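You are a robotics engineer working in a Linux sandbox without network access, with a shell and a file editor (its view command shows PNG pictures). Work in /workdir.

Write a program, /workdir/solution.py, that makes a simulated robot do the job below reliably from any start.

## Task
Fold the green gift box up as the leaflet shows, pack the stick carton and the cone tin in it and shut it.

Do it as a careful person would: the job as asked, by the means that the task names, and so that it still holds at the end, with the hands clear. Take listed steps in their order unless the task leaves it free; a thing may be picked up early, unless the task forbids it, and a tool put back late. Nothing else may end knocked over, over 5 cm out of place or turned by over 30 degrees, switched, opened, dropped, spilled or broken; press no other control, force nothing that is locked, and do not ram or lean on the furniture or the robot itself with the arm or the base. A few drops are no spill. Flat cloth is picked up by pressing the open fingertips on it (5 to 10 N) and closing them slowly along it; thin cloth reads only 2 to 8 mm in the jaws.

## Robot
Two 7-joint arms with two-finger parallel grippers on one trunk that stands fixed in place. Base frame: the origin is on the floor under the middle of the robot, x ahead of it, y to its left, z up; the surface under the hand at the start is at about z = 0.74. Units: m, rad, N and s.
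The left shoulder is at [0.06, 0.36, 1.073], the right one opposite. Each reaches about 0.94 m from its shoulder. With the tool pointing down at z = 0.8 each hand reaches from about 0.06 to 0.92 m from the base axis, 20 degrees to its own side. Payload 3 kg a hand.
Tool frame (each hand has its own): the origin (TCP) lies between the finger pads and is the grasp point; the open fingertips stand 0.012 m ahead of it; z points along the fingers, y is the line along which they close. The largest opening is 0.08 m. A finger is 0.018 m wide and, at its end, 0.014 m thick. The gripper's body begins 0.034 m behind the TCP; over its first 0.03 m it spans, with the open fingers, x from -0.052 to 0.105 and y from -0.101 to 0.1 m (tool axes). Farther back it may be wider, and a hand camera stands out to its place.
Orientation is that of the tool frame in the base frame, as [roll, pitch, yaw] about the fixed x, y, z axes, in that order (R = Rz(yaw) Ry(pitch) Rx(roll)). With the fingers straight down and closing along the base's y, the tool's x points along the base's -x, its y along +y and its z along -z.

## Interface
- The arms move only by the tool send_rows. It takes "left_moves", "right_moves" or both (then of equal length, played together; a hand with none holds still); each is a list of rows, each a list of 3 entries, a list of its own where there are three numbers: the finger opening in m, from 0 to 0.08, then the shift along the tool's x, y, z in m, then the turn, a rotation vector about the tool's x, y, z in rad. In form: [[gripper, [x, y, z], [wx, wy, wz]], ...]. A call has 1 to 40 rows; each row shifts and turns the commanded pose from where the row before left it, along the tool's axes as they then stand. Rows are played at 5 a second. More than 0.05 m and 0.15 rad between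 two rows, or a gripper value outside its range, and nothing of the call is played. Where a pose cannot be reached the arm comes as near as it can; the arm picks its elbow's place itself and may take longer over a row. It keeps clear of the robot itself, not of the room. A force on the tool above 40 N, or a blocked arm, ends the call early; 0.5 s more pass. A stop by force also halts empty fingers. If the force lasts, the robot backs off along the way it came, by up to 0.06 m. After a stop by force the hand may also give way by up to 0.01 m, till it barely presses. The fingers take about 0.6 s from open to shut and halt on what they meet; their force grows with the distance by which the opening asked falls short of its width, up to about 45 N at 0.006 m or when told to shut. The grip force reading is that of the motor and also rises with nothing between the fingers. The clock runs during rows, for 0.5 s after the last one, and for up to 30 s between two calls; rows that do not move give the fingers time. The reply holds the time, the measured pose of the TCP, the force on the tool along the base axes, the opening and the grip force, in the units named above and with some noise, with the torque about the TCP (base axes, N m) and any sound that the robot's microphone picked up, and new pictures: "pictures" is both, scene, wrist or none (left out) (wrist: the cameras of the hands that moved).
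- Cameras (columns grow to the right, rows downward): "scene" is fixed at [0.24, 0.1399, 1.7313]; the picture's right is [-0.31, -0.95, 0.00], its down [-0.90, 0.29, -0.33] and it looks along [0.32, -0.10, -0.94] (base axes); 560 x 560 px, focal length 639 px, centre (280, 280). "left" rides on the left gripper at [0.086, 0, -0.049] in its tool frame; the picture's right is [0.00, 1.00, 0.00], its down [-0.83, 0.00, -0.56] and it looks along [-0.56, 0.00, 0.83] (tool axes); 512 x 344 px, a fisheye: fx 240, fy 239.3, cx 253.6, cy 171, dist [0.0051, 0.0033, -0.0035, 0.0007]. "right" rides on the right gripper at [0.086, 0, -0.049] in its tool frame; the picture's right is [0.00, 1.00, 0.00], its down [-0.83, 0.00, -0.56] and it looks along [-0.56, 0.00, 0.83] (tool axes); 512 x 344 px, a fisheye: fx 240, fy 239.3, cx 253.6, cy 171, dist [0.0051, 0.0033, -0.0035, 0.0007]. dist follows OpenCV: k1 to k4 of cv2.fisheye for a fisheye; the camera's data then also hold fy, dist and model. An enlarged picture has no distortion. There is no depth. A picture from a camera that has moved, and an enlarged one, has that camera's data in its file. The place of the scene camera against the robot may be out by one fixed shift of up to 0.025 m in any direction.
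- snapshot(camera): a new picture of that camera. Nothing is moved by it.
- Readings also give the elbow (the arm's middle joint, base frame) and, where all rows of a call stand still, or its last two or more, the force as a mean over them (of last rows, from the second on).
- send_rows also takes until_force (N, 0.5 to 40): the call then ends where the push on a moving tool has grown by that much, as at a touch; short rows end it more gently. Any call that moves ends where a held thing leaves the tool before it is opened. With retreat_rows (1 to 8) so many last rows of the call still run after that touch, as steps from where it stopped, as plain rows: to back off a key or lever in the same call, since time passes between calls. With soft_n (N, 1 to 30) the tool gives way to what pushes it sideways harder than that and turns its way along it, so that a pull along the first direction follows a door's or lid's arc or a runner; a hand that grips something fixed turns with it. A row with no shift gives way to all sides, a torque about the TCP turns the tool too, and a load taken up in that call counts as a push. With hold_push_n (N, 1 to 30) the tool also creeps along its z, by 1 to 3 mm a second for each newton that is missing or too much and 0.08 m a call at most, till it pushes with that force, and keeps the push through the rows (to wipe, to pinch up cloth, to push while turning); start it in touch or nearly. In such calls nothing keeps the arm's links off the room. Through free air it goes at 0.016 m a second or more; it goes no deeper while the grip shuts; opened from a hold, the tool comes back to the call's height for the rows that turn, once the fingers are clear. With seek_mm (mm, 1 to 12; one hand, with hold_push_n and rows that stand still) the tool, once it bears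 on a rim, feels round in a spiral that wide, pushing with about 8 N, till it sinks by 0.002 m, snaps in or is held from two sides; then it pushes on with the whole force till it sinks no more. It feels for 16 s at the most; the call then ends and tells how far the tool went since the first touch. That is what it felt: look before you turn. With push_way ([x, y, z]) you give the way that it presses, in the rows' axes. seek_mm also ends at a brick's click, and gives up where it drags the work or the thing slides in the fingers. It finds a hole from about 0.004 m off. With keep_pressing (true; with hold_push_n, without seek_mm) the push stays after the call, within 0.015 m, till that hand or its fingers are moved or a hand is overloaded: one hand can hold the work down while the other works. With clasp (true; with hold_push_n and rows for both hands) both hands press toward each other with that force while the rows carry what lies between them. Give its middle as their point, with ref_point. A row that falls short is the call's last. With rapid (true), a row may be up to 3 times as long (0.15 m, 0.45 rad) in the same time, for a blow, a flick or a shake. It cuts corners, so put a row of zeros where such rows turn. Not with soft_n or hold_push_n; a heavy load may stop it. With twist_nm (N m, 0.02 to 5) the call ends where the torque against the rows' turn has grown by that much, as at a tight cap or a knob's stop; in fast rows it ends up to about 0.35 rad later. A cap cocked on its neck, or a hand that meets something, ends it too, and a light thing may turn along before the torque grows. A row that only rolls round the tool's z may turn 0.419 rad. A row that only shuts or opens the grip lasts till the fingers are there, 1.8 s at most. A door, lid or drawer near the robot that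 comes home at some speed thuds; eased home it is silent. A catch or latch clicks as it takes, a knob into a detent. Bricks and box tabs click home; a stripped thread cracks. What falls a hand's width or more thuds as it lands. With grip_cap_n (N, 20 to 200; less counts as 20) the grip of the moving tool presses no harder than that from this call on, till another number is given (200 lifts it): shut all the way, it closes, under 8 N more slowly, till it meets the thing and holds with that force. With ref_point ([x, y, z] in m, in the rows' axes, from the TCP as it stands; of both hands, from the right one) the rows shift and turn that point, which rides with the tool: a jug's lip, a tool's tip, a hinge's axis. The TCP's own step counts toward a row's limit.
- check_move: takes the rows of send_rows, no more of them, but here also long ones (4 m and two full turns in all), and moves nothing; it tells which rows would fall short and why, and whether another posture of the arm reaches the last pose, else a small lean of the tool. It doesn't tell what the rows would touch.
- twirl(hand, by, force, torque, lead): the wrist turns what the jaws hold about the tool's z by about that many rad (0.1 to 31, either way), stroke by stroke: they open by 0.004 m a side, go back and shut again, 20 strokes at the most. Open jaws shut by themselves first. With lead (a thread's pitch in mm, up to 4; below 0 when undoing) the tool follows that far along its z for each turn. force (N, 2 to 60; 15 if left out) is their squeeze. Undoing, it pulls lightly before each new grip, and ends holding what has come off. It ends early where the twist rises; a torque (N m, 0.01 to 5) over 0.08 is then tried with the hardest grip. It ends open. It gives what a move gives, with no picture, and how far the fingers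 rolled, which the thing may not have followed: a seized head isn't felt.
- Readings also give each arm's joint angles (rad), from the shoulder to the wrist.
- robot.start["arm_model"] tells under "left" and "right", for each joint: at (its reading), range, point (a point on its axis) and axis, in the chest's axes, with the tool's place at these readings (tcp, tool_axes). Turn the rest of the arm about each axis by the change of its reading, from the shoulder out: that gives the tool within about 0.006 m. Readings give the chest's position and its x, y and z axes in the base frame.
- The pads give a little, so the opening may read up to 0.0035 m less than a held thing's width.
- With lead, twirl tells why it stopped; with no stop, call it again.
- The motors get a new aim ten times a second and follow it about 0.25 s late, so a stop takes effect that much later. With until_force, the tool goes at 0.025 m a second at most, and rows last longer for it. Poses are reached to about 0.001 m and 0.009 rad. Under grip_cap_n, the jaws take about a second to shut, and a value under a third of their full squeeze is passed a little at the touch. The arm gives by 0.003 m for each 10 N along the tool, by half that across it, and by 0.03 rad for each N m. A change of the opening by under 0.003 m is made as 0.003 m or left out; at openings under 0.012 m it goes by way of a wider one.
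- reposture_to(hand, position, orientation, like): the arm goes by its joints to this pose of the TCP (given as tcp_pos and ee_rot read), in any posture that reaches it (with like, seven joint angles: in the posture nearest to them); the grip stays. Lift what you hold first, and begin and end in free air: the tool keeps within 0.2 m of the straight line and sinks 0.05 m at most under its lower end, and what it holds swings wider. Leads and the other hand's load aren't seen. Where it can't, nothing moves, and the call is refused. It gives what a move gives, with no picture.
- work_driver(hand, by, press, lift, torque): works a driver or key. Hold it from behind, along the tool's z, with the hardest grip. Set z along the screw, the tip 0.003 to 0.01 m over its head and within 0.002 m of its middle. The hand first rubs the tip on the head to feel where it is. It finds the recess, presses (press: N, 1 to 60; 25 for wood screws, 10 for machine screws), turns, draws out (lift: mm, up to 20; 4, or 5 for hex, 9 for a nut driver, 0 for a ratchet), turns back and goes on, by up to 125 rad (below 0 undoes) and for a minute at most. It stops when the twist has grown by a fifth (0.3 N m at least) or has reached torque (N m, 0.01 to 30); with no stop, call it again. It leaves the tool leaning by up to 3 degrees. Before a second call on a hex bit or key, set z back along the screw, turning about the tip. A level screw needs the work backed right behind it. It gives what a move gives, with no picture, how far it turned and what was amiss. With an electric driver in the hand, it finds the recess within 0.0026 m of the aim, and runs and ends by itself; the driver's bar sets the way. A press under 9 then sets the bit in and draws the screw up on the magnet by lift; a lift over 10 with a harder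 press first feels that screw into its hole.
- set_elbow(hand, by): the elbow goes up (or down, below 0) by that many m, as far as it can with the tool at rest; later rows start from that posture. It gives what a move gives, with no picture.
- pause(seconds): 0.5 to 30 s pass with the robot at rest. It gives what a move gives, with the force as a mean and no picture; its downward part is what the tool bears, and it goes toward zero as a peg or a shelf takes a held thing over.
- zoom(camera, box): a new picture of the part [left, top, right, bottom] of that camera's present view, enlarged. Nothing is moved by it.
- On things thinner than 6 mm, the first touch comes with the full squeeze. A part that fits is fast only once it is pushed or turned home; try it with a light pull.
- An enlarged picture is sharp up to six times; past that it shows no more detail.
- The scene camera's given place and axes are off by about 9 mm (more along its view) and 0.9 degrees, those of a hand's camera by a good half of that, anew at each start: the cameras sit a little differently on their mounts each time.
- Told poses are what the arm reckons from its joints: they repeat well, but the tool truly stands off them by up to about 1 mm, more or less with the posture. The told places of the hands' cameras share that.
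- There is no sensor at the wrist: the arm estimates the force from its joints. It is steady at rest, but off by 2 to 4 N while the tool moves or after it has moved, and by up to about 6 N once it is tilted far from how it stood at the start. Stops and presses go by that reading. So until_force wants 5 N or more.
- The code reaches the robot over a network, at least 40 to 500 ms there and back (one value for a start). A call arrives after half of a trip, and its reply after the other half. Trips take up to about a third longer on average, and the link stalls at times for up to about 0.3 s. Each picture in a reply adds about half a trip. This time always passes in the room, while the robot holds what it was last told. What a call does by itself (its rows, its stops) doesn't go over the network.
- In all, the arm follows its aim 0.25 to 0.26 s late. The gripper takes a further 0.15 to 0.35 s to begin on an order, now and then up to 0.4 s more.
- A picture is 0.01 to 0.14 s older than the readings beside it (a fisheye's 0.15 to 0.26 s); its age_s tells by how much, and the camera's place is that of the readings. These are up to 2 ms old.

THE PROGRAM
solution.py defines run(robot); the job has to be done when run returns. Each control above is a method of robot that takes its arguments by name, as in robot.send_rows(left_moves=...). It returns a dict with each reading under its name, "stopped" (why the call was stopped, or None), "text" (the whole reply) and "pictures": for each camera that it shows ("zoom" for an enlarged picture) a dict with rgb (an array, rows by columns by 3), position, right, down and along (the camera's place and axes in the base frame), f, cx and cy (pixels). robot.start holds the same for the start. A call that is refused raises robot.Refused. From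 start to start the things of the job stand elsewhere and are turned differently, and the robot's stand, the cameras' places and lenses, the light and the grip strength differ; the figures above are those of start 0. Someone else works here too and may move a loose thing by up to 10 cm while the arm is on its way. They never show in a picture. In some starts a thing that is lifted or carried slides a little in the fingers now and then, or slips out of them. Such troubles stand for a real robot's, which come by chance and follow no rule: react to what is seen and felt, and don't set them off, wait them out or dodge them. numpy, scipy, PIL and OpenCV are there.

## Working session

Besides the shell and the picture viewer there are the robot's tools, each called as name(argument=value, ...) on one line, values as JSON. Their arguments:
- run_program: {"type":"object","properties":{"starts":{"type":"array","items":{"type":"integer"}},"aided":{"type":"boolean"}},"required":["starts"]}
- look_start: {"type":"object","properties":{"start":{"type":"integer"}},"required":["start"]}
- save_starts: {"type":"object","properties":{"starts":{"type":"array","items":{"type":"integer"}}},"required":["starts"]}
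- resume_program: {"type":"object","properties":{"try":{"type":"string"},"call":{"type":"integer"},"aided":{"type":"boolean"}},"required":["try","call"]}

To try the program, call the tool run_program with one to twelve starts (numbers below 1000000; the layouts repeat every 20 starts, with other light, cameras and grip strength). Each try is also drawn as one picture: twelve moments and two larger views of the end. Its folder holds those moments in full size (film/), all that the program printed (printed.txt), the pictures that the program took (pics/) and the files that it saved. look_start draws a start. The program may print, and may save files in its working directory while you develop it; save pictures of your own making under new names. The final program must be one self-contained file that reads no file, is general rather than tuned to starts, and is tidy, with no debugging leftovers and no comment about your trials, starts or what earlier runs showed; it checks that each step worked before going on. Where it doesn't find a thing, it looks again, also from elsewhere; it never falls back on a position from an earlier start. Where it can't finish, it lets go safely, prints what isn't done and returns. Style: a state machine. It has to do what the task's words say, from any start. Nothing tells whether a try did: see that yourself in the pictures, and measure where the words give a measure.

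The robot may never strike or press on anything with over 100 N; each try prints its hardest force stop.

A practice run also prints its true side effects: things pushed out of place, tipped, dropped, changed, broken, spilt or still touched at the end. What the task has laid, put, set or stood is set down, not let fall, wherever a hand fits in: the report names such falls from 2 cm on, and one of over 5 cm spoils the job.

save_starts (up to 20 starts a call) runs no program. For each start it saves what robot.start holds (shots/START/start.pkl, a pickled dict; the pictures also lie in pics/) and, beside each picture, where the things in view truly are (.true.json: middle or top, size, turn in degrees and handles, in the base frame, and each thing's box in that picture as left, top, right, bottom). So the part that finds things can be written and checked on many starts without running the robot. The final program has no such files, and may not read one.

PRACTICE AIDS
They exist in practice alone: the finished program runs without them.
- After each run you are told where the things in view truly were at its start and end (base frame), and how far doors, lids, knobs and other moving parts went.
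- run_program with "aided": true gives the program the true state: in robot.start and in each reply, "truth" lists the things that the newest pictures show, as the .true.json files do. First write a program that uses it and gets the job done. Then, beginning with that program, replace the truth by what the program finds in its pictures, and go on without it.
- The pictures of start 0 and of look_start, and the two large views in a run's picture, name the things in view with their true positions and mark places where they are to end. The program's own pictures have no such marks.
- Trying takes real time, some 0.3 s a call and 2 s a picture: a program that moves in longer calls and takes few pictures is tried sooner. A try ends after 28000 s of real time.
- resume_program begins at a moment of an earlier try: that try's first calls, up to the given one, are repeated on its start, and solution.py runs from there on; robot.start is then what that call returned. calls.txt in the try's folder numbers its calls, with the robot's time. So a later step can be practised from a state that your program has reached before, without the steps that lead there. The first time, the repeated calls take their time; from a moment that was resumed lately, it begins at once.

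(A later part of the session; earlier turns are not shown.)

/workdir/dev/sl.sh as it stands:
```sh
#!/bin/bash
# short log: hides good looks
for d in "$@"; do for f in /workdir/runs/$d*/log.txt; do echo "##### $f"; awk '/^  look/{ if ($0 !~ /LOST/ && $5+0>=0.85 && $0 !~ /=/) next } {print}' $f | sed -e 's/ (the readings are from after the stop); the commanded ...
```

```bash
cd /workdir && W=170 dev/sl.sh 098
```

```text
##### /workdir/runs/098_start1/log.txt
== survey #0 0s
== align #12 17s
  desk [ 348.  -633.   828.    28.5] card [ 554.3 -128.8   34.8] {'stick carton': (array([481., 325.]), 52), 'cone tin': (array([ 446., -394.]), -90)} [ 1.   2.   4.5  0.
  NOTE #29 55s stopped in row 6 (right hand):  at 40 N
  NOTE #30 60s stopped in row 20 (right hand):  at 40 N
  NOTE #31 62s stopped in row 7 (right hand):  at 40 N
  at align:1341 > move:745
  #34 true {'x': 544.0, 'y': -115.9, 'yaw': 9.0} {'stick carton': [585.0, 400.0, 9.0], 'cone tin': [446.0, -395.0, 9.0]}
align: a hand met something
== align #42 78s
== align #53 104s
== crease #62 120s
  look #79 147s ag 0.94 at [422.7 -54.7 -87.7] err [0.7 0.3] -0.0 pitch=17/18
== front wall #79 147s
  look #98 200s ag 0.89 at [422.5 -54.1 -88.2] err [-0.4 -0.9] -0.0 front=90/90
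== back wall #99 204s
  look #118 254s ag 0.89 at [419.4 -54.1 -89.3] err [-0.2  0.8] -0.1 back=nan/84
== right ears #118 254s
  look #138 302s ag 0.91 at [481.3  59.7 -89.8] err [0.3 0.6] -0.1 rfe=85/74 rbe=74/73
== left ears #138 302s
  look #140 302s ag 0.90 at [481.2  59.9 -89.8] err [0.1 0.5] -0.1 rfe=85/75
  look #144 312s ag 0.88 at [480.9  60.2 -89.7] err [-0.2  0.5] 0.1 rfe=85/75
  look #156 346s ag 0.93 at [481.7  59.3 -89.9] err [0.  0.3] -0.2 lfe=84/82 lbe=76/76 rfe=85/76
== left side #156 346s
  look #158 346s ag 0.91 at [481.8  59.4 -89.9] err [-0.   0.4] -0.2 rfe=85/76
  look #162 357s ag 0.90 at [480.7  60.  -90.4] err [ 0.  -0.6] -0.3 rfe=85/76
  NOTE #172 395s heard: click, click
  look #180 407s ag 0.95 at [480.1  58.2 -90. ] err [0.4 0.1] 0.0 rfe=85/76
== right side #180 407s
  look #182 407s ag 0.94 at [480.   58.3 -90. ] err [0.4 0. ] 0.0 rfe=85/76
  NOTE #194 448s heard: click, click
== tin #202 460s
== carton #213 480s
== inspection #224 500s
  packed cone tin [ 42.3 -21.4] -45 true (array([ 40.8, -20.8,  12. ]), 21)
  packed stick carton [ 1.9 21.1] 12 true (array([ 0. , 21.5, 12. ]), 12)
== right wing #228 508s
  look #241 538s ag 0.96 at [482.7  58.7 -89.5] err [0.3 0.7] -0.0 rw=95/96
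== left wing #241 538s
  look #255 572s ag 0.97 at [481.7  58.4 -89.3] err [ 0.3 -0. ] -0.1 lw=97/97
== tuck flap #255 572s
  look #269 615s ag 0.94 at [481.9  58.5 -89.2] err [0.2 0.3] 0.1 tuck=43/44
== lid #269 615s
  NOTE #272 629s stopped in row 36 (right hand): the held thing left the tool; the commanded pose is now the measured one
  look #279 644s ag 0.98 at [470.2  57.5 -89.3] err [0.1 0.6] -0.0 lid=91/86 lw=93/98
END
##### /workdir/runs/098_start5/log.txt
== survey #0 0s
== align #12 19s
  desk [ 396.  -588.   849.   151.5] card [ 585.2   51.  -142.6] {'stick carton': (array([651., 310.]), -50), 'cone tin': (array([ 579., -337.]), 45)} [ 4.5 -2.2 -2.6 -0.
== align #23 52s
== align #32 69s
== crease #42 87s
  look #59 117s ag 0.93 at [470.9 -46.9 -93.3] err [0.  0.6] -0.1 pitch=18/19 front=1/-2
== front wall #59 117s
  look #62 120s ag 0.89 at [469.9 -46.4 -93.3] err [-0.4 -0.3] -0.1 front=1/-2
  NOTE #70 135s stopped in row 10 (right hand):  at 40 N
  look #79 177s ag 0.98 at [473.  -47.8 -93.3] err [-0.1 -0.8] -0.2 front=8/7
  at front:1436 > require:993
  #83 true {'front': 7.5, 'pitch': 14.5, 'x': 473.3, 'y': -47.9, 'yaw': -93.2} {'stick carton': [639.0, 318.0, 9.0], 'cone tin': [581.0, -338.0, 9.0]}
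front wall: the front stands at 7 degrees
  look #91 198s ag 0.98 at [472.5 -47.7 -93.3] err [-0.2 -0.8] -0.1 front=nan/7
== front wall #92 201s
  look #112 261s ag 0.96 at [473.2 -48.2 -93.6] err [-0.1 -0.5] -0.2 front=92/92
== back wall #113 265s
  NOTE #124 289s stopped in row 40 (right hand):  at 40 N
  look #132 321s ag 0.89 at [467.1 -48.  -94.9] err [-0.   0.1] -0.1 back=nan/85
== right ears #132 321s
  look #152 374s ag 0.89 at [481.2  59.6 -89.8] err [-0.3 -0.1] -0.1 rfe=85/78 rbe=70/69
== left ears #152 374s
  look #154 374s ag 0.89 at [481.3  59.6 -89.8] err [-0.2 -0.1] -0.1 rfe=85/78
  look #158 387s ag 0.91 at [480.9  59.5 -89.8] err [-0.1  0.3] -0.1 rfe=85/78
  look #171 427s ag 0.93 at [480.3  60.1 -89.9] err [-0.1 -0.1] -0.1 lfe=84/86 lbe=76/75 rfe=85/79
== left side #171 427s
  look #173 427s ag 0.92 at [480.3  60.2 -89.8] err [-0.2 -0. ] -0.1 rfe=85/79
  look #177 441s ag 0.92 at [479.4  60.5 -90.1] err [ 0.  -0.2] -0.5 rfe=85/80
  at side:1596
  #204 true {'lt': 69.4, 'lo': 89.9, 'rbe': 70.2, 'rfe': 84.8, 'li': 109.1, 'lfe': 89.5, 'lbe': 89.5, 'x': 478.3, 'y': 59.7, 'yaw': -89.7} {'stick carton': [639.0, 318.0,
left side: the left side did not lock
  look #208 524s ag 0.92 at [478.3  59.5 -89.9] err [ 0.2 -0. ] -0.1 lfe=90/85 lo=90/92 lt=69/49 li=109/56 rfe=85/80
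== left side #209 528s
  look #211 528s ag 0.93 at [478.   59.9 -89.9] err [-0.3 -0.4] -0.2 lfe=90/85 lo=90/95 lt=69/51 li=109/56 rfe=85/80
  look #215 537s ag 0.92 at [477.2  58.4 -90.3] err [ 1.6 -0.4] -0.1 lt=70/51 li=109/56 rfe=85/81
  NOTE #219 556s heard: click, click
  look #227 570s ag 0.92 at [476.   59.6 -90. ] err [-0.3 -0. ] -0.0 rfe=85/80
== right side #227 570s
  look #229 570s ag 0.92 at [476.   59.6 -90. ] err [-0.2  0. ] 0.0 rfe=85/80
  NOTE #241 614s heard: click, click
== tin #249 628s
== carton #260 649s
== inspection #271 670s
  packed cone tin [ 42.9 -18.5] 0 true (array([ 43. , -18.5,  12. ]), -21)
  packed stick carton [ 0.1 22.3] 11 true (array([-0.7, 22.8, 12. ]), 11)
== right wing #275 679s
  look #288 711s ag 0.91 at [476.8  60.  -89.4] err [-0.4 -0.2] 0.1 rw=96/92
== left wing #288 711s
  look #292 721s ag 0.95 at [477.2  57.9 -89.3] err [1.4 0.5] 0.1 rw=96/92
  look #302 747s ag 0.91 at [476.9  59.7 -89.5] err [-0.4 -0.5] 0.2 lw=95/102
== tuck flap #302 747s
  look #315 791s ag 0.72 at [477.9  61.3 -89. ] err [-0.6 -0.4] 0.2 tuck=43/78 lw=95/103
== lid #315 791s
  look #325 820s ag 0.97 at [464.4  60.2 -89.3] err [-0.9  0.1] -0.1 lid=90/85 lw=95/103
END
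```

View /workdir/runs/098_start5/film.png

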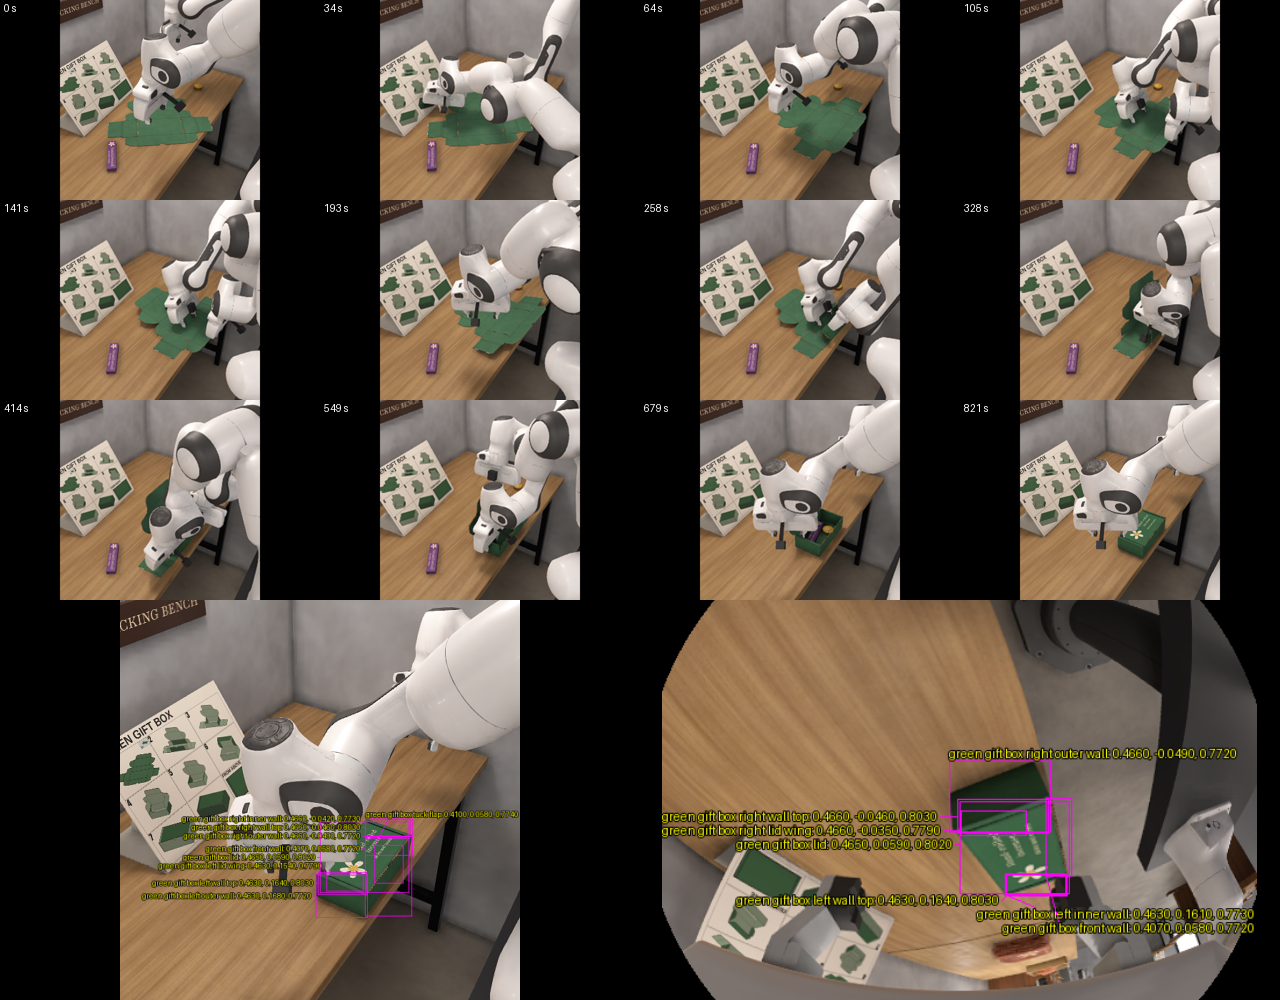

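```bash
cd /workdir && cat src/p4_poses.py && cat src/p3_arms.py
```

```text
# ---------------------------------------------------------------- where the hands go

UP = vec(0, 0, 1)
SHOULDER = {s: vec(60, -360 * s, 333) for s in NAME}
PIVOT = (0, 40, 0)


def from_shoulder(s, point):
    return np.linalg.norm((point - SHOULDER[s])[..., :2], axis=-1)


def blend(x, knots, table):
    """The row of a table that lies at x between its knots."""
    return [ramp(x, knots, column) for column in np.transpose(table)]


def survey_pose(s, x, y, z, outward=0.0, fwd=0.0, side=0.0):
    return FACING.hand((-y, x, z), -90 + s * outward, fwd, s * side, gap=80)


def overlook_pose(box, s):
    facing = Frame(np.clip(box.o[0], 380, 540), np.clip(box.o[1], -90, 90), np.clip(wrap(box.yaw + 90), -10, 10) - 90)
    return facing.hand((s * 250, -10, 210), -90 + s * 65, side=s * 12, gap=80)


def slide_path(start, goal, desk):
    """The places through which the flat card slides, keeping off the leaflet."""
    swing, a, b = wrap(goal.yaw - start.yaw), start.world(*PIVOT), goal.world(*PIVOT)
    count = int((np.linalg.norm(b - a) + 2.9 * abs(swing)) / 10) + 2
    path = [start]
    for t in np.arange(1, count + 1) / count:
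        R, pivot = turn(z=start.yaw + t * swing), a + t * (b - a)
        pivot[0] = min(pivot[0], desk.foot - 30 - ((EDGE_XY - PIVOT[:2]) @ R[0, :2]).max())
        path.append(Frame(*(pivot - R @ PIVOT)[:2], start.yaw + t * swing))
    return path


def next_slide(start, goal, desk):
    """The next stretch of the card's way; one that lies far turned round needs two."""
    turned = wrap(start.yaw - goal.yaw)
    if abs(turned) <= 100:
        return slide_path(start, goal, desk), 1
    yaw = goal.yaw + 80 * np.sign(turned)
    pivot = vec(min(desk.foot - 280, max(desk.edge + 175, 460)), -60 * np.sign(turned), 0)
    return slide_path(start, Frame(*(pivot - turn(z=yaw) @ PIVOT)[:2], yaw), desk), -1


def notch_pose(card, s, notch, camera, out, z):
    """Shut fingers in the notch between an ear and a wing, or so far outside it."""
    point = (notch * (127 + out), 123.5 + 0.25 * out, z)
    lean = ramp(from_shoulder(s, card.world(*point)), (735, 800), (0, 12))
    return card.hand(point, camera, side=-notch * lean, gap=0, touch=(-notch * 14, 0))


def front_pose(box, y, z, lean=0.0):
    """The left fingers at the front wall's edge, to both sides of its thumb cut."""
    return box.hand((0, y, z), -90, lean, gap=26, touch=(0, 9))


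def rear_pose(box, y, z, lean=0.0):
    """The right fingers behind the lid or the back wall."""
    return box.hand((20, y, z), 90, -lean, gap=70, touch=(0, -9))


def pin_pose(box, y, lean=26):
    """The right fingertips on the card's middle line."""
    return box.hand((0, y, 3 + 9 * cs(lean)[1]), 90, -lean, gap=70)


def front_grip_pose(box, s, z, gap=None):
    return box.hand((s * 60, -56.5 - 0.035 * z, z), -90 + s * 90, 2, s * 20, gap)


def tuck_grip_pose(box, s, angle, radius, gap=None, roll=0.0):
    """A hand on the upright tuck flap; `roll` tips the box up about its edge on that side."""
    y, z = (56.5, 1.5) + radius * cs(angle)
    pose = box.hand((s * 50, y, z), -90 + s * 90, angle - 90, s * 8, gap)
    tip, edge = box.R @ turn(y=s * roll) @ box.R.T, box.world(s * 108.2, 0, 0)
    return Pose(edge + tip @ (pose.p - edge) + UP * roll / 8.5, tip @ pose.R, gap)


def flap_pose(box, s, hinge, along, normal, posture, gap):
    """A fingertip on the outer face of a flap that swings about an upright hinge."""
    camera, fwd, side, z, radius = posture
    axes = attitude(-90 + s * (camera + 90), fwd, s * side)
    half = 9 * abs(normal @ axes[:, 0]) + (7 if gap else 14) * abs(normal @ axes[:, 1])
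    tips = hinge + radius * along + (CARD / 2 + half) * normal
    tips[2] = z
    return box.tool(tips + s * (gap / 2 + 7 if gap else 0) * axes[:, 1], axes, gap)


EAR_POSTURES = {
    "back": ((20, -14, 30, 32, 43), (5, -8, 30, 30, 40), (-35, -6, 38, 32, 38), (-45, -8, 43, 27, 35)),
    "front": ((-75, 5, 15, 31, 36), (-75, 5, 17, 31, 36), (-77, 4, 21, 29, 37), (-78, 2, 23, 29, 35))}
WING_POSTURES = ((-13, -26, 30, 130, 38), (-32, -17, 38, 127, 38), (-52, 7, 44, 126, 38), (-62, 31, 50, 126, 38))


def ear_pose(box, s, wall, wall_angle, angle):
    u, posture = (1 if wall == "back" else -1), blend(angle, (-28, 0, 65, 132), EAR_POSTURES[wall])
    (c, sn), (wall_c, wall_s) = cs(angle), cs(wall_angle)
    out, inward = vec(s, 0, 0), vec(0, -u * wall_s, wall_c)
    hinge = vec(s * 105, u * (56.5 + posture[3] * wall_c), 0)
    return flap_pose(box, s, hinge, c * out + sn * inward, sn * out - c * inward, posture, 80 if u > 0 else 0)


def wing_pose(box, s, angle):
    c, sn = cs(angle)
    posture = blend(angle, (-10, 50, 110, 165), WING_POSTURES)
    return flap_pose(box, s, vec(s * 97, 56.5, 0), vec(s * c, -sn, 0), vec(s * sn, c, 0), posture, 0)


def side_pose(box, s, x, z, lean, outward=90.0, normal=(1, 0), y=0.0):
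    """Shut fingers that touch a side flap, whose outer face has this normal, at a point."""
    axes, normal = attitude(-90 + s * outward, side=s * lean), vec(s * normal[0], 0, normal[1])
    tips = vec(s * x, y, z) + axes[:, :2] @ ((9, 14) * np.sign(np.round(normal @ axes[:, :2], 6)))
    tips[1] = y
    return box.tool(tips, axes, 0)


def raising_pose(box, s, angle, roll=0.0):
    """Shut fingers that lift a side flap to an angle, while the box is tipped by `roll`."""
    short, depth = ramp(angle, (0, 14), (0, 1.2)), ramp(angle, (0, 24, 45, 89), (36, 35, 32, 30))
    lean = ramp(angle, (0, 24, 40, 65, 89), (30, 35, 44, 38, 16))
    angle += roll
    c, sn = cs(angle)
    end = 216.4 * cs(roll) + (-108.2, 1.5) + (126.3 - short) * vec(c, sn) + 1.5 * vec(sn, -c)
    x, z = end - depth * cs(min(lean, 90 - angle))[::-1]
    outward, y = blend(angle, (56, 86), ((90, 0), (0, -8)))
    return side_pose(box, s, x, z, lean, outward, (sn, -c) if angle > 50 else (1, 0), y)


FOLD_OVER = ((109.7, 96, 15), (98, 95.5, 13), (88, 90, 10), (79.5, 81, 6), (73.5, 71, 2), (71, 64.5, 0),
             (70, 60, 0), (68, 55, 0), (62, 48, 0), (58, 40, 0), (58, 24, 0))


def folding_pose(box, s, x, z, lean, gap=64.0):
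    """The back of the inner finger on a side flap."""
    return box.hand((s * x, -8, z), side=s * lean, gap=gap, touch=(-s * (gap / 2 + 14), 0))


def gathering_pose(box, s, angle, lean, gap=48.0):
    """The outer fingertip on a side's outer wall, which stands at an angle."""
    x, z = (108.2, 1.5) + 45 * cs(angle) + 1.5 * cs(angle - 90)
    return box.hand((s * x, -8, z), side=s * lean, gap=gap, touch=(s * gap / 2, 0))


def crease_pose(box, angle, gap=None, down=0.0):
    """The right hand on the tuck flap, which is bent forward by an angle."""
    c, sn = cs(angle)
    return box.hand((66, 56.5 - 27 * sn, 172.5 + 27 * c - down), 180, angle, 55, gap)


def along_lid(angle):
    return vec(-cs(angle)[1], cs(angle)[0])


LID_HINGE = vec(56.5, 62.7)


def tucking_spot(lid, tuck, lean):
    """Where the front finger bears on the tuck flap, as Y and z."""
    flap = lid + tuck
    spot = LID_HINGE + 109.8 * along_lid(lid) + 33 * along_lid(flap) + 1.5 * cs(flap)
    return spot + (14 * (along_lid(flap) + cs(lean)) if flap < 90 + lean else 0)


def lid_pose(box, spot, lean, gap):
    """The right hand with the inner edge of its front fingertip at a spot."""
    return box.hand((0, *(spot + cs(lean) * gap / 2)), 0, lean, gap=gap)


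def pressing_pose(box, lid, radius, lean, gap):
    """The same with its rear fingertip on the lid, so far from the hinge."""
    return lid_pose(box, LID_HINGE + radius * along_lid(lid) + 1.5 * cs(lid) - gap * cs(lean), lean, gap)


def dragging_pose(box, s, spot, z):
    """Shut fingertips on top of an item in the box."""
    return box.hand((*spot[:2], z), -90, ramp(spot[1], (-20, 15), (0, 24)), -s * 15, gap=0, touch=(-s * 14, -9))


def carton_pose(box, s, gap):
    """The hand that holds the carton by one end, leaning in over the front wall."""
    return box.tool((s * 46, 3, 67), attitude(90 - s * 90, 38, -s * 24), gap)


# ---------------------------------------------------------------- moving

def to(s, pose, rows=1, step=40.0):
    """A waypoint of one hand, reached in at least so many rows of at most this step."""
    return {s: pose, "rows": rows, "step": step}


def both(pose_of, rows=1, step=40.0):
    return {LEFT: pose_of(LEFT), RIGHT: pose_of(RIGHT), "rows": rows, "step": step}


def through(s, poses, step=40.0):
    return [to(s, pose, step=step) for pose in poses]


def grip(s, gap):
    return {s: Pose(None, None, gap)}


def rest(rows=1):
    return {"rows": rows}


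def rotation_vector(a, b):
    return Rotation.from_matrix(a.T @ b).as_rotvec()


def outward_turn(s, pose):
    """How far a hand's camera is turned from the robot towards the hand's own side."""
    return (s * np.degrees(np.arctan2(-pose.R[1, 0], -pose.R[0, 0])) + 110) % 360 - 110


def rows_between(start, ways):
    """The poses of both hands, row by row, along a list of waypoints."""
    path, now = [], start
    for way in ways:
        goal = {s: Pose(*(old if new is None else new for old, new in zip(now[s], way.get(s, now[s]))))
                for s in NAME}
        swings, turns, count = {}, {}, way.get("rows", 1)
        for s in NAME:
            swing = s * (outward_turn(s, goal[s]) - outward_turn(s, now[s]))
            swings[s] = swing if abs(swing) > 120 else 0.0
            turns[s] = rotation_vector(turn(z=swings[s]) @ now[s].R, goal[s].R)
            count = max(count, np.linalg.norm(goal[s].p - now[s].p) / way.get("step", 40.0),
                        (np.linalg.norm(turns[s]) + np.radians(abs(swings[s]))) / 0.13)
        count = int(np.ceil(count - 1e-6))
        path += [{s: Pose(now[s].p + t * (goal[s].p - now[s].p),
                          turn(z=t * swings[s]) @ now[s].R @ cv2.Rodrigues(t * turns[s])[0], goal[s].gap)
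                  for s in NAME} for t in np.arange(1, count + 1) / count]
        now = goal
    return path


class Arms:
    """Both arms, with the poses that they were last told to take."""

    def __init__(self, robot):
        self.robot, self.reply, self.clicks = robot, robot.start, 0
        self.offset = {s: np.zeros(3) for s in NAME}
        self.aim = {s: self.measured(s) for s in NAME}
        self.load = None

    def correct(self, s, offset):
        """Notes by how much a hand truly stands off the place that its arm tells."""
        self.aim = {**self.aim, s: self.aim[s].moved(offset - self.offset[s])}
        self.offset[s] = offset

    def measured(self, s):
        axes = Rotation.from_euler("xyz", self.reply[f"{NAME[s]}_ee_rot"]).as_matrix()
        return Pose(1000 * vec(*self.reply[f"{NAME[s]}_tcp_pos"]) - TABLE + self.offset[s], axes, self.width(s))

    def width(self, s):
        return float(np.clip(1000 * self.reply[f"{NAME[s]}_width"], 0, 80))

    def lag(self, s):
        """How far a hand is held off its aim."""
        return self.measured(s).p - self.aim[s].p

    def move(self, *ways, resumes=0, **options):
        """Follows waypoints. After a stop by force it takes up the way again, so many times."""
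        movers = hands = [s for s in NAME if any(s in way for way in ways)] or [LEFT]
        path, shortfalls = rows_between(self.aim, ways), 0
        while path:
            batch = path[:40]
            self.reply = self.robot.send_rows(**{f"{NAME[s]}_moves": self._rows(s, batch) for s in hands}, **options)
            text = self.reply["text"]
            self.clicks += "".join(re.findall(r"heard:.*", text)).count("click")
            stop = re.search(r"(?:stopped|ended) \D*(\d+).*", text)
            short = re.search(r"out of reach\D*(\d+)", text)
            row = int(np.clip(int((stop or short)[1]), 1, len(batch))) if stop or short else len(batch)
            told, path = batch[row - 1], path[row:]
            if not stop:
                self.aim = {s: self.measured(s).opened(told[s].gap) if f"{NAME[s]} hand out of reach" in text
                            else told[s] for s in NAME}
                shortfalls += bool(short)
                if shortfalls > 8 or any(np.linalg.norm(self.aim[s].p - told[s].p) > 15 for s in NAME):
                    raise Trouble("a pose was out of reach")
                path = rows_between(self.aim, path[:1]) + path[1:] if short else path
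                continue
            emptied = "left the tool" in stop[0]
            self.aim = {s: self.measured(s).opened(told[s].gap) if s in hands or not emptied else told[s] for s in NAME}
            if emptied and self.load:
                self.load = None
                raise Trouble("an item slipped from the fingers")
            if not emptied:
                if resumes == 0:
                    raise Trouble("a hand met something")
                resumes, hands = resumes - 1, list(NAME)
            holds = [to(s, told[s], step=2) for s in hands if s not in movers]
            path = rows_between(self.aim, [*holds, {**told, "step": 2.0}]) + path

    def work(self, *ways, **options):
        """The same in touch with the card, where a brief jolt is no reason to give up."""
        self.move(*ways, resumes=2, **options)

    def _rows(self, s, path):
        poses = [self.aim[s]] + [row[s] for row in path]
        return [[b.gap / 1000, (a.R.T @ (b.p - a.p) / 1000).tolist(), rotation_vector(a.R, b.R).tolist()]
                for a, b in zip(poses, poses[1:])]

    def reposture(self, s, pose):
        """Goes to a pose with the elbow up and the wrist well bent."""
        try:
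            self.reply = self.robot.reposture_to(
                hand=NAME[s], position=((pose.p - self.offset[s] + TABLE) / 1000).tolist(),
                orientation=Rotation.from_matrix(pose.R).as_euler("xyz").tolist(),
                like=[0.1, 0.3, 0.0, 2.3, 0.0, 0.5, 0.1 - np.radians(outward_turn(s, pose))])
        except self.robot.Refused:
            self.move(to(s, pose))
            return
        if self.reply["stopped"]:
            self.aim = {h: self.measured(h).opened(self.aim[h].gap) for h in NAME}
            raise Trouble("a hand met something")
        self.aim = {**self.aim, s: pose.opened(self.aim[s].gap)}

    def wait(self, seconds):
        self.robot.pause(seconds=seconds)

    def views(self, *sides):
        """New pictures from the cameras of these hands."""
        hands = {s: self.measured(s) for s in NAME}
        return [View(self.robot.snapshot(camera=NAME[s])["pictures"][NAME[s]], s, hands) for s in sides]
```

```bash
cd /workdir && cat dev/tail.py | head -120; grep -n "^#2[12][0-9] " runs/098_start1/moves.txt | cut -c1-260 | sed -n 3,16p
```

```text
# ======== development harness
import pickle, traceback, time as _time, builtins
np.set_printoptions(precision=1,suppress=True,linewidth=200)
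_log=open('log.txt','w',buffering=1)
def print(*a): _log.write(' '.join(str(x) for x in a)+'\n')
_N={'front wall':'front','back wall':'back','lid':'lid','tuck flap':'tuck'}
for _s in ('left','right'):
    _N.update({f'{_s} front ear':f'{_s} front ear',f'{_s} back ear':f'{_s} back ear',f'{_s} lid wing':f'{_s} wing',f'{_s} outer wall':f'{_s} outer',f'{_s} wall top':f'{_s} top',f'{_s} inner wall':f'{_s} inner'})
_short=lambda k:k if ' ' not in k else ''.join(w[0] for w in k.split())
class Spy:
    def __init__(s,r): s.r=r; s.start=r.start; s.Refused=r.Refused; s.T={}; s.n=CALL0; s.t=r.start.get('time',0)
    def __getattr__(s,k):
        f=getattr(s.r,k)
        def g(**a):
            r=f(**a); s.n+=1; s.t=r.get('time',s.t)
            for t in r.get('truth') or []: s.T[t['name'].replace('green gift box ','')]=t
            ex=' | '.join(l for l in r['text'].split('\n') if l and not l.startswith(('time:','left_','right_','chest','left joints allow','right joints allow','stops so far')) and 'picture' not in l[:12])
            if ex and k!='snapshot': print(f'  NOTE #{s.n} {s.t:.0f}s',k,ex[:260])
            return r
        return g
def true_card(T):
    P={'front wall':(0,-56.5),'left outer wall':(-108.2,0),'right outer wall':(108.2,0),'green gift box':(0,0),'back wall':(0,56.5)}
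    st={_N[k]:t['now'] for k,t in T.items() if k in _N and 'now' in t}
    if 'green gift box' not in T: return st
    b=T['green gift box']; pitch=b.get('tilt',0) if b.get('tilt',0)>3 else 0
    if pitch: st['pitch']=min(pitch+.5,st.get('back',pitch)); st['back']=st.get('back',pitch)-st['pitch']
    a=[(v[0],56.5-(56.5-v[1])*cs(pitch)[0]) for k,v in P.items() if k in T]; c=[(T[k].get('pivot') or T[k]['centre'])[:2] for k in P if k in T]
    a=np.array(a); c=np.array(c)*1000
    A=a-a.mean(0); C=c-c.mean(0); th=np.degrees(np.arctan2((A[:,0]*C[:,1]-A[:,1]*C[:,0]).sum(),(A*C).sum())) if len(a)>2 else b['yaw']
    o=c.mean(0)-turn(z=th)[:2,:2]@a.mean(0); st.update(x=o[0],y=o[1],yaw=th); return st
_ag=[]; _agreement=agreement
def agreement(*a): _ag.append(round(float(_agreement(*a)),2)); return _ag[-1]
def look(self,*sides,scan=None):
    spy=self.arms.robot; spy.T={}; views=self.arms.views(*sides); tr=true_card(spy.T); prior=dict(self.card); err=None; t0=_time.process_time()
    try: est=follow_card(views,dict(self.card),self.slack,scan or {})
    except Trouble as e: est=None; err=e
    pickle.dump(dict(pics=[(v.raw,v.side,{s:tuple(h) for s,h in v.hands.items()}) for v in views],prior=prior,slack=dict(self.slack),scan=scan,truth=tr,state=self.state,T=spy.T),open(f'look{spy.n:03d}.pkl','wb'))
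    o=f'  look #{spy.n} {spy.t:.0f}s '
    if est:
        o+=f"ag {_ag[-1]:.2f} at {vec(est['x'],est['y'],est['yaw'])} cpu {_time.process_time()-t0:.1f} "
        if 'x' in tr: o+=f"err {frame_of(tr).local(frame_of(est).o)[:2]} {wrap(est['yaw']-tr['yaw']):.1f} "
    else: o+=f'LOST {_ag[-2:]} '
    o+=' '.join(f"{_short(k)}={tr.get(k,np.nan):.0f}/{(est or {}).get(k,0):.0f}" for k in ['pitch',*PANELS] if (k in (scan or {}) or abs(tr.get(k,(est or {}).get(k,0))-(est or prior).get(k,0))>3))
    print(o)
    if TRUST and 'x' in tr and (not est or TRUST>1): self.card={**(est or prior),**{k:v for k,v in tr.items() if k in ('x','y','yaw') or k in self.card}}
    elif err: raise err
    else: self.card=est
    return views
Bench.look=look
_vi=View.__init__
def _vinit(self,picture,side,hands): _vi(self,picture,side,hands); self.raw=dict(picture)
View.__init__=_vinit
_mv=Arms.move
def _move(self,*w,**k):
    try: _mv(self,*w,**k)
    finally:
        import sys; f=sys._getframe(1); f=f.f_back if f.f_code.co_name=='work' else f
        _mlog.write(f"#{self.robot.n} {self.robot.t:.0f}s {f.f_code.co_name}:{f.f_lineno} "+' '.join(f"{NAME[s][0]} {self.aim[s].p.round()} e{self.lag(s)} F{vec(*self.reply[NAME[s]+'_force']).round()} w{self.width(s):.1f} j{vec(*self.reply[NAME[s]+'_joint angles'])}" for s in NAME)+'\n')
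Arms.move=_move; _mlog=open('moves.txt','w',buffering=1)
_ji=Job.__init__
def _jinit(self,robot):
    _ji(self,Spy(robot)); self.state='survey'
    if RESUME:
        d=pickle.loads(RESUME); self.card,self.slack=d['card'],d['slack']; self.desk=Desk(*d['desk'][:4],np.unpackbits(d['desk'][4])[:334*534].reshape(334,534)>0)
        self.items={(CARTON if k=='stick carton' else TIN):Frame(*v) for k,v in d['items'].items()}; self.arms.aim={s:Pose(*p) for s,p in d['aim'].items()}; self.state=d['state']; self.arms.offset={s:vec(*(self.card.get((s,i),0) for i in (6,7,99))) for s in NAME}
Job.__init__=_jinit
def checkpoint(job,state):
    spy=job.arms.robot; job.state=state; print(f'== {state} #{spy.n} {spy.t:.0f}s')
    if job.desk:
        if state=='align' and job.tries[state]<2: print('  desk',vec(*job.desk[:4]),'card',vec(*(job.card[k] for k in ('x','y','yaw'))),{k.name:(v.o[:2].round(),round(v.yaw)) for k,v in job.items.items()},*[vec(*(job.card.get((s,i),0) for i in range(9))) for s in NAME])
        pickle.dump(dict(card=job.card,slack=job.slack,desk=(*job.desk[:4],np.packbits(job.desk.bare)),items={k.name:(*v.o[:2],v.yaw) for k,v in job.items.items()},aim={s:tuple(p) for s,p in job.arms.aim.items()},state=state),open(f'ck{spy.n:03d}.pkl','wb'))
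class Stop(BaseException): pass
def _wrap(name,st):
    def act(job):
        if name==STOP: raise Stop
        checkpoint(job,name)
        try: return st.action(job)
        except Exception as e:
            tb=traceback.extract_tb(e.__traceback__); print('  at',' > '.join(f'{f.name}:{f.lineno}' for f in tb[1:] if f.name not in('_move','work','<lambda>')))
            spy=job.arms.robot; spy.T={}; [spy.snapshot(camera=c) for c in('scene','left','right')]
            print(f'  #{spy.n} true',{_short(k):round(float(v),1) for k,v in true_card(spy.T).items() if abs(v)>1.5},{k:(1000*vec(*spy.T[k]['centre'])-TABLE).round().tolist() for k in('stick carton','cone tin') if k in spy.T})
            if NORETRY: raise Stop
            raise
    return st._replace(action=act)
for _k in STATES: STATES[_k]=_wrap(_k,STATES[_k])
_st=Job.straighten
def _straighten(self,item,lying):
    T=self.arms.robot.T.get(item.name); B=self.box
    print('  packed',item.name,B.local(lying.o)[:2],round(wrap(lying.yaw-B.yaw,180)),'true',T and (B.local(1000*vec(*T['centre'])-TABLE),round(wrap(T['yaw']-B.yaw,180)))); return _st(self,item,lying)
Job.straighten=_straighten
_run=run
def run(robot):
    try: _run(robot)
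    except Stop: pass
    except Exception: print(traceback.format_exc()[-900:])
    print('END')
129:#214 483s pick:1165 l [585. 458.  86.] e[ 0.1  0.1 -0.3] F[ 1.  1. -1.] w80.0 j[-0.1  0.4 -0.1  2.3  0.1  0.5 -1.8] r [ 473. -193.  222.] e[-0.7  0.5  0.5] F[-0. -1. -0.] w80.0 j[ 0.3 -0.2  0.1  2.6  0.3  0.7 -1.1]
130:#216 485s pick:1178 l [586. 459.  37.] e[ 0.3  0.6 -0.2] F[ 1. -0.  1.] w80.0 j[-0.1  0.5 -0.1  2.2  0.1  0.4 -1.8] r [ 473. -193.  222.] e[-0.8  0.5  0.6] F[ 0. -1. -0.] w80.0 j[ 0.3 -0.2  0.1  2.6  0.3  0.7 -1.1]
131:#217 486s pick:1179 l [586. 459.  21.] e[0.1 0.3 0.1] F[-0.  0. -1.] w80.0 j[-0.1  0.6 -0.1  2.2  0.1  0.4 -1.8] r [ 473. -193.  222.] e[-0.7  0.5  0.5] F[-0. -1. -0.] w80.0 j[ 0.3 -0.2  0.1  2.6  0.3  0.7 -1.1]
132:#218 489s pick:1180 l [586. 459.  21.] e[-0.   0.3 -0.1] F[-1.  0. -0.] w34.9 j[-0.1  0.6 -0.1  2.2  0.1  0.4 -1.8] r [ 473. -193.  222.] e[-0.7  0.4  0.6] F[-0. -1. -0.] w80.0 j[ 0.3 -0.2  0.1  2.6  0.3  0.7 -1.1]
133:#219 495s pack_carton:1624 l [478. 100.  76.] e[-0.6 -0.   0.4] F[-0.  0. -0.] w34.9 j[-0.2  0.6  0.9  2.4 -1.6  1.2  0.5] r [ 473. -193.  222.] e[0.  0.3 0.5] F[-1. -2.  1.] w80.0 j[ 0.3 -0.2  0.1  2.6  0.3  0.7 -1.1]
134:#220 497s put:1190 l [478. 100.  76.] e[-0.6 -0.   0.5] F[-0.  0. -0.] w43.8 j[-0.2  0.6  0.9  2.4 -1.6  1.2  0.5] r [ 473. -193.  222.] e[0.  0.3 0.5] F[-1. -2.  1.] w80.0 j[ 0.3 -0.2  0.1  2.6  0.3  0.7 -1.1]
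135:#221 498s put:1191 l [458. 100. 186.] e[ 0.1  1.4 -0.3] F[ 0.  0. -1.] w43.8 j[-0.5  0.2  1.3  2.5 -1.3  1.   0.3] r [ 473. -193.  222.] e[0.3 0.4 0.3] F[-0.  0. -1.] w80.0 j[ 0.3 -0.2  0.1  2.6  0.3  0.7 -1.1]
136:#222 500s overlook:1007 l [472. 311. 222.] e[-0.3  0.1 -0.1] F[ 1. -1. -2.] w80.0 j[-0.1 -0.2  0.1  2.6  0.4  0.8 -1.4] r [ 473. -193.  222.] e[0.  0.2 0.5] F[-1. -1.  0.] w80.0 j[ 0.3 -0.2  0.1  2.6  0.3  0.7 -1.1]
137:#225 504s inspect:1634 l [453.   7. 252.] e[0.1 0.4 0.6] F[ 1.  1. -1.] w80.0 j[ 0.2  0.1  0.6  2.1 -0.2  1.  -0.7] r [ 473. -193.  222.] e[0.  0.3 0.5] F[-1. -1.  0.] w80.0 j[ 0.3 -0.2  0.1  2.6  0.3  0.7 -1.1]
138:#227 506s inspect:1639 l [442. 209. 252.] e[-0.7  0.4  0.1] F[-0.  0. -0.] w80.0 j[ 0.  -0.3  0.4  2.6  0.2  0.8 -1.3] r [ 473. -193.  222.] e[0.  0.5 0.5] F[-0. -1. -1.] w80.0 j[ 0.3 -0.2  0.1  2.6  0.3  0.7 -1.1]
139:#228 508s overlook:1007 l [471. 311. 222.] e[-0.3  0.6 -0.4] F[ 0.  0. -1.] w80.0 j[-0.1 -0.2  0.2  2.6  0.4  0.8 -1.3] r [ 473. -193.  222.] e[0.1 0.3 0.5] F[-0. -2. -1.] w80.0 j[ 0.3 -0.2  0.1  2.6  0.3  0.7 -1.1]
140:#229 510s hold_tuck:1087 l [539. 111. 216.] e[-0.3  0.1  0.3] F[ 0. -1. -1.] w80.0 j[ 0.1  0.1  0.4  2.3  0.1  0.7 -1.2] r [ 473. -193.  222.] e[-0.2  0.4  0.5] F[-0. -2. -0.] w80.0 j[ 0.3 -0.2  0.1  2.6  0.3  0.7 -1.1]
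```

```bash
cd /workdir && grep -E "^#(2[6-9]|3[0-9]|4[0-9]|5[0-2]) " runs/098_start1/moves.txt | cut -c1-250 | head -22; grep -n "^CARTON\|^TIN" src/*.py; ls runs/098_start1/pics | head -60 | tr '\n' ' '
```

```text
#27 51s align:1338 l [622.  80.  24.] e[ 0.3  0.3 -0.1] F[2. 0. 0.] w0.0 j[ 0.5  0.7 -0.   1.9  0.   0.6 -0.5] r [ 336. -119.   24.] e[ 0.6  0.4 -0.1] F[-2. -2.  0.] w0.0 j[ 0.8  0.3 -0.   2.8  0.1  0.1 -1.5]
#28 54s touch_table:1044 l [622.  80.   9.] e[ 0.8 -0.1  3.4] F[-3.  2.  6.] w0.0 j[ 0.5  0.8 -0.   1.9  0.   0.5 -0.5] r [ 336. -119.    9.] e[0.5 0.4 2.7] F[-2. -2.  8.] w0.0 j[ 0.7  0.4 -0.   2.8  0.   0.  -1.5]
#31 62s align:1341 l [657.  26.  13.] e[0. 0. 0.] F[ 0.  1. -1.] w0.0 j[ 0.4  0.9  0.1  1.6 -0.1  0.7 -0.9] r [376.  -5.  12.] e[0. 0. 0.] F[-2. -1. -0.] w0.0 j[ 1.   0.5 -0.1  2.4  0.2  0.2 -1. ]
#35 66s let_go:1025 l [658.  26. 260.] e[0.7 0.9 0.8] F[ 1.  0. -1.] w0.0 j[ 0.4  0.5  0.2  1.6 -0.1  1.1 -0.9] r [376.  -5.  12.] e[ 0.1 -0.2  0.1] F[-2. -1. -0.] w0.0 j[ 1.   0.5 -0.1  2.4  0.2  0.2 -1. ]
#36 70s let_go:1025 l [658.  26. 260.] e[0.9 0.9 0.3] F[ 1.  0. -1.] w0.0 j[ 0.4  0.5  0.2  1.6 -0.1  1.1 -0.9] r [376.  -5. 260.] e[-0.5 -0.3 -1.1] F[-1.  1. -0.] w0.0 j[ 1.  -0.1 -0.2  2.4 -0.   0.9 -0.8]
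#37 72s overlook:1007 l [486. 157. 222.] e[0.6 1.6 0.5] F[ 1. -0. -1.] w80.0 j[ 0.3 -0.1  0.1  2.5  0.3  0.6 -0.8] r [ 574. -340.  222.] e[-1.   0.4 -0.4] F[-1.  0. -0.] w80.0 j[ 0.7  0.1 -0.7  2.3  0.3  0.9 -1.6]
#39 75s recover:1035 l [486. 157. 222.] e[1.1 0.7 0.5] F[-0.  1. -1.] w80.0 j[ 0.3 -0.1  0.1  2.5  0.3  0.6 -0.8] r [ 574. -340.  222.] e[-0.1 -0.  -0.1] F[-1. -0. -0.] w80.0 j[-0.1  0.1  0.1  2.3  0.3  0.8 -1.5]
#42 78s overlook:1007 l [486. 157. 222.] e[1.1 0.7 0.5] F[-0.  1. -2.] w80.0 j[ 0.3 -0.1  0.1  2.5  0.3  0.6 -0.8] r [ 574. -340.  222.] e[-0.1 -0.  -0.1] F[-1. -0. -0.] w80.0 j[-0.1  0.1  0.1  2.3  0.3  0.8 -1.5]
#43 81s align:1332 l [352. -13. 102.] e[-0.5  1.1  1.1] F[-0. -1.  0.] w0.0 j[ 0.5  0.2  0.4  2.5 -0.2  0.4 -0.4] r [696.  41. 102.] e[-0.2  0.8  0.5] F[-1. -0.  0.] w0.0 j[ 0.4  0.9  0.2  1.3 -0.2  1.  -1. ]
#46 83s align:1338 l [353. -13.  24.] e[0.7 0.7 0.1] F[-0. -0. -1.] w0.0 j[ 0.6  0.5  0.2  2.4 -0.4  0.3 -0.2] r [696.  42.  24.] e[-0.6  0.2 -0.8] F[ 0.  0. -0.] w0.0 j[ 0.4  1.1  0.2  1.2 -0.3  0.9 -1. ]
#47 86s touch_table:1044 l [353. -13.   9.] e[0.5 1.2 3.5] F[-1.  3.  8.] w0.0 j[ 0.6  0.5  0.2  2.4 -0.4  0.2 -0.2] r [696.  42.   9.] e[-0.3 -0.3  2.9] F[-2. -3.  6.] w0.0 j[ 0.4  1.1  0.2  1.2 -0.3  0.9 -1. ]
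#49 97s align:1341 l [559. 127. 142.] e[1.2 0.7 0.3] F[ 0. -0. -1.] w0.0 j[-0.3  0.4  0.8  2.2 -0.4  0.7 -2.4] r [ 559. -215.  142.] e[-0.9  0.3  0.6] F[-0. -0. -2.] w0.0 j[ 0.5  0.2 -0.2  2.3  0.1  0.6  0.2]
#52 102s overlook:1007 l [409. 191. 222.] e[1.1 1.1 1.1] F[ 1. -0. -2.] w80.0 j[-0.4 -0.5  0.8  2.7  0.7  0.8 -1.3] r [ 424. -314.  222.] e[-0.8  1.   0.7] F[ 0.  1. -1.] w79.7 j[ 0.4 -0.4 -0.4  2.8  0.1  0.7 -1.2]
src/p2b_things.py:5:CARTON, TIN = Item("stick carton", 150.0, 36.0), Item("cone tin", 50.0, 50.0)
000_left.json 000_left.png 000_right.json 000_right.png 000_scene.json 000_scene.png 002_left.json 002_left.png 003_right.json 003_right.png 006_left.json 006_left.png 007_right.json 007_right.png 009_left.json 009_left.png 010_right.json 010_right.png 013_left.json 013_left.png 014_right.json 014_right.png 017_left.json 017_left.png 026_left.json 026_left.png 032_left.json 032_left.png 033_right.json 033_right.png 041_scene.json 041_scene.png 042_left.json 042_left.png 043_right.json 043_right.png 051_left.json 051_left.png 052_right.json 052_right.png 056_left.json 056_left.png 057_right.json 057_right.png 063_left.json 063_left.png 064_right.json 064_right.png 069_left.json 069_left.png 070_right.json 070_right.png 076_left.json 076_left.png 077_right.json 077_right.png 079_left.json 079_left.png 080_right.json 080_right.png 
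```

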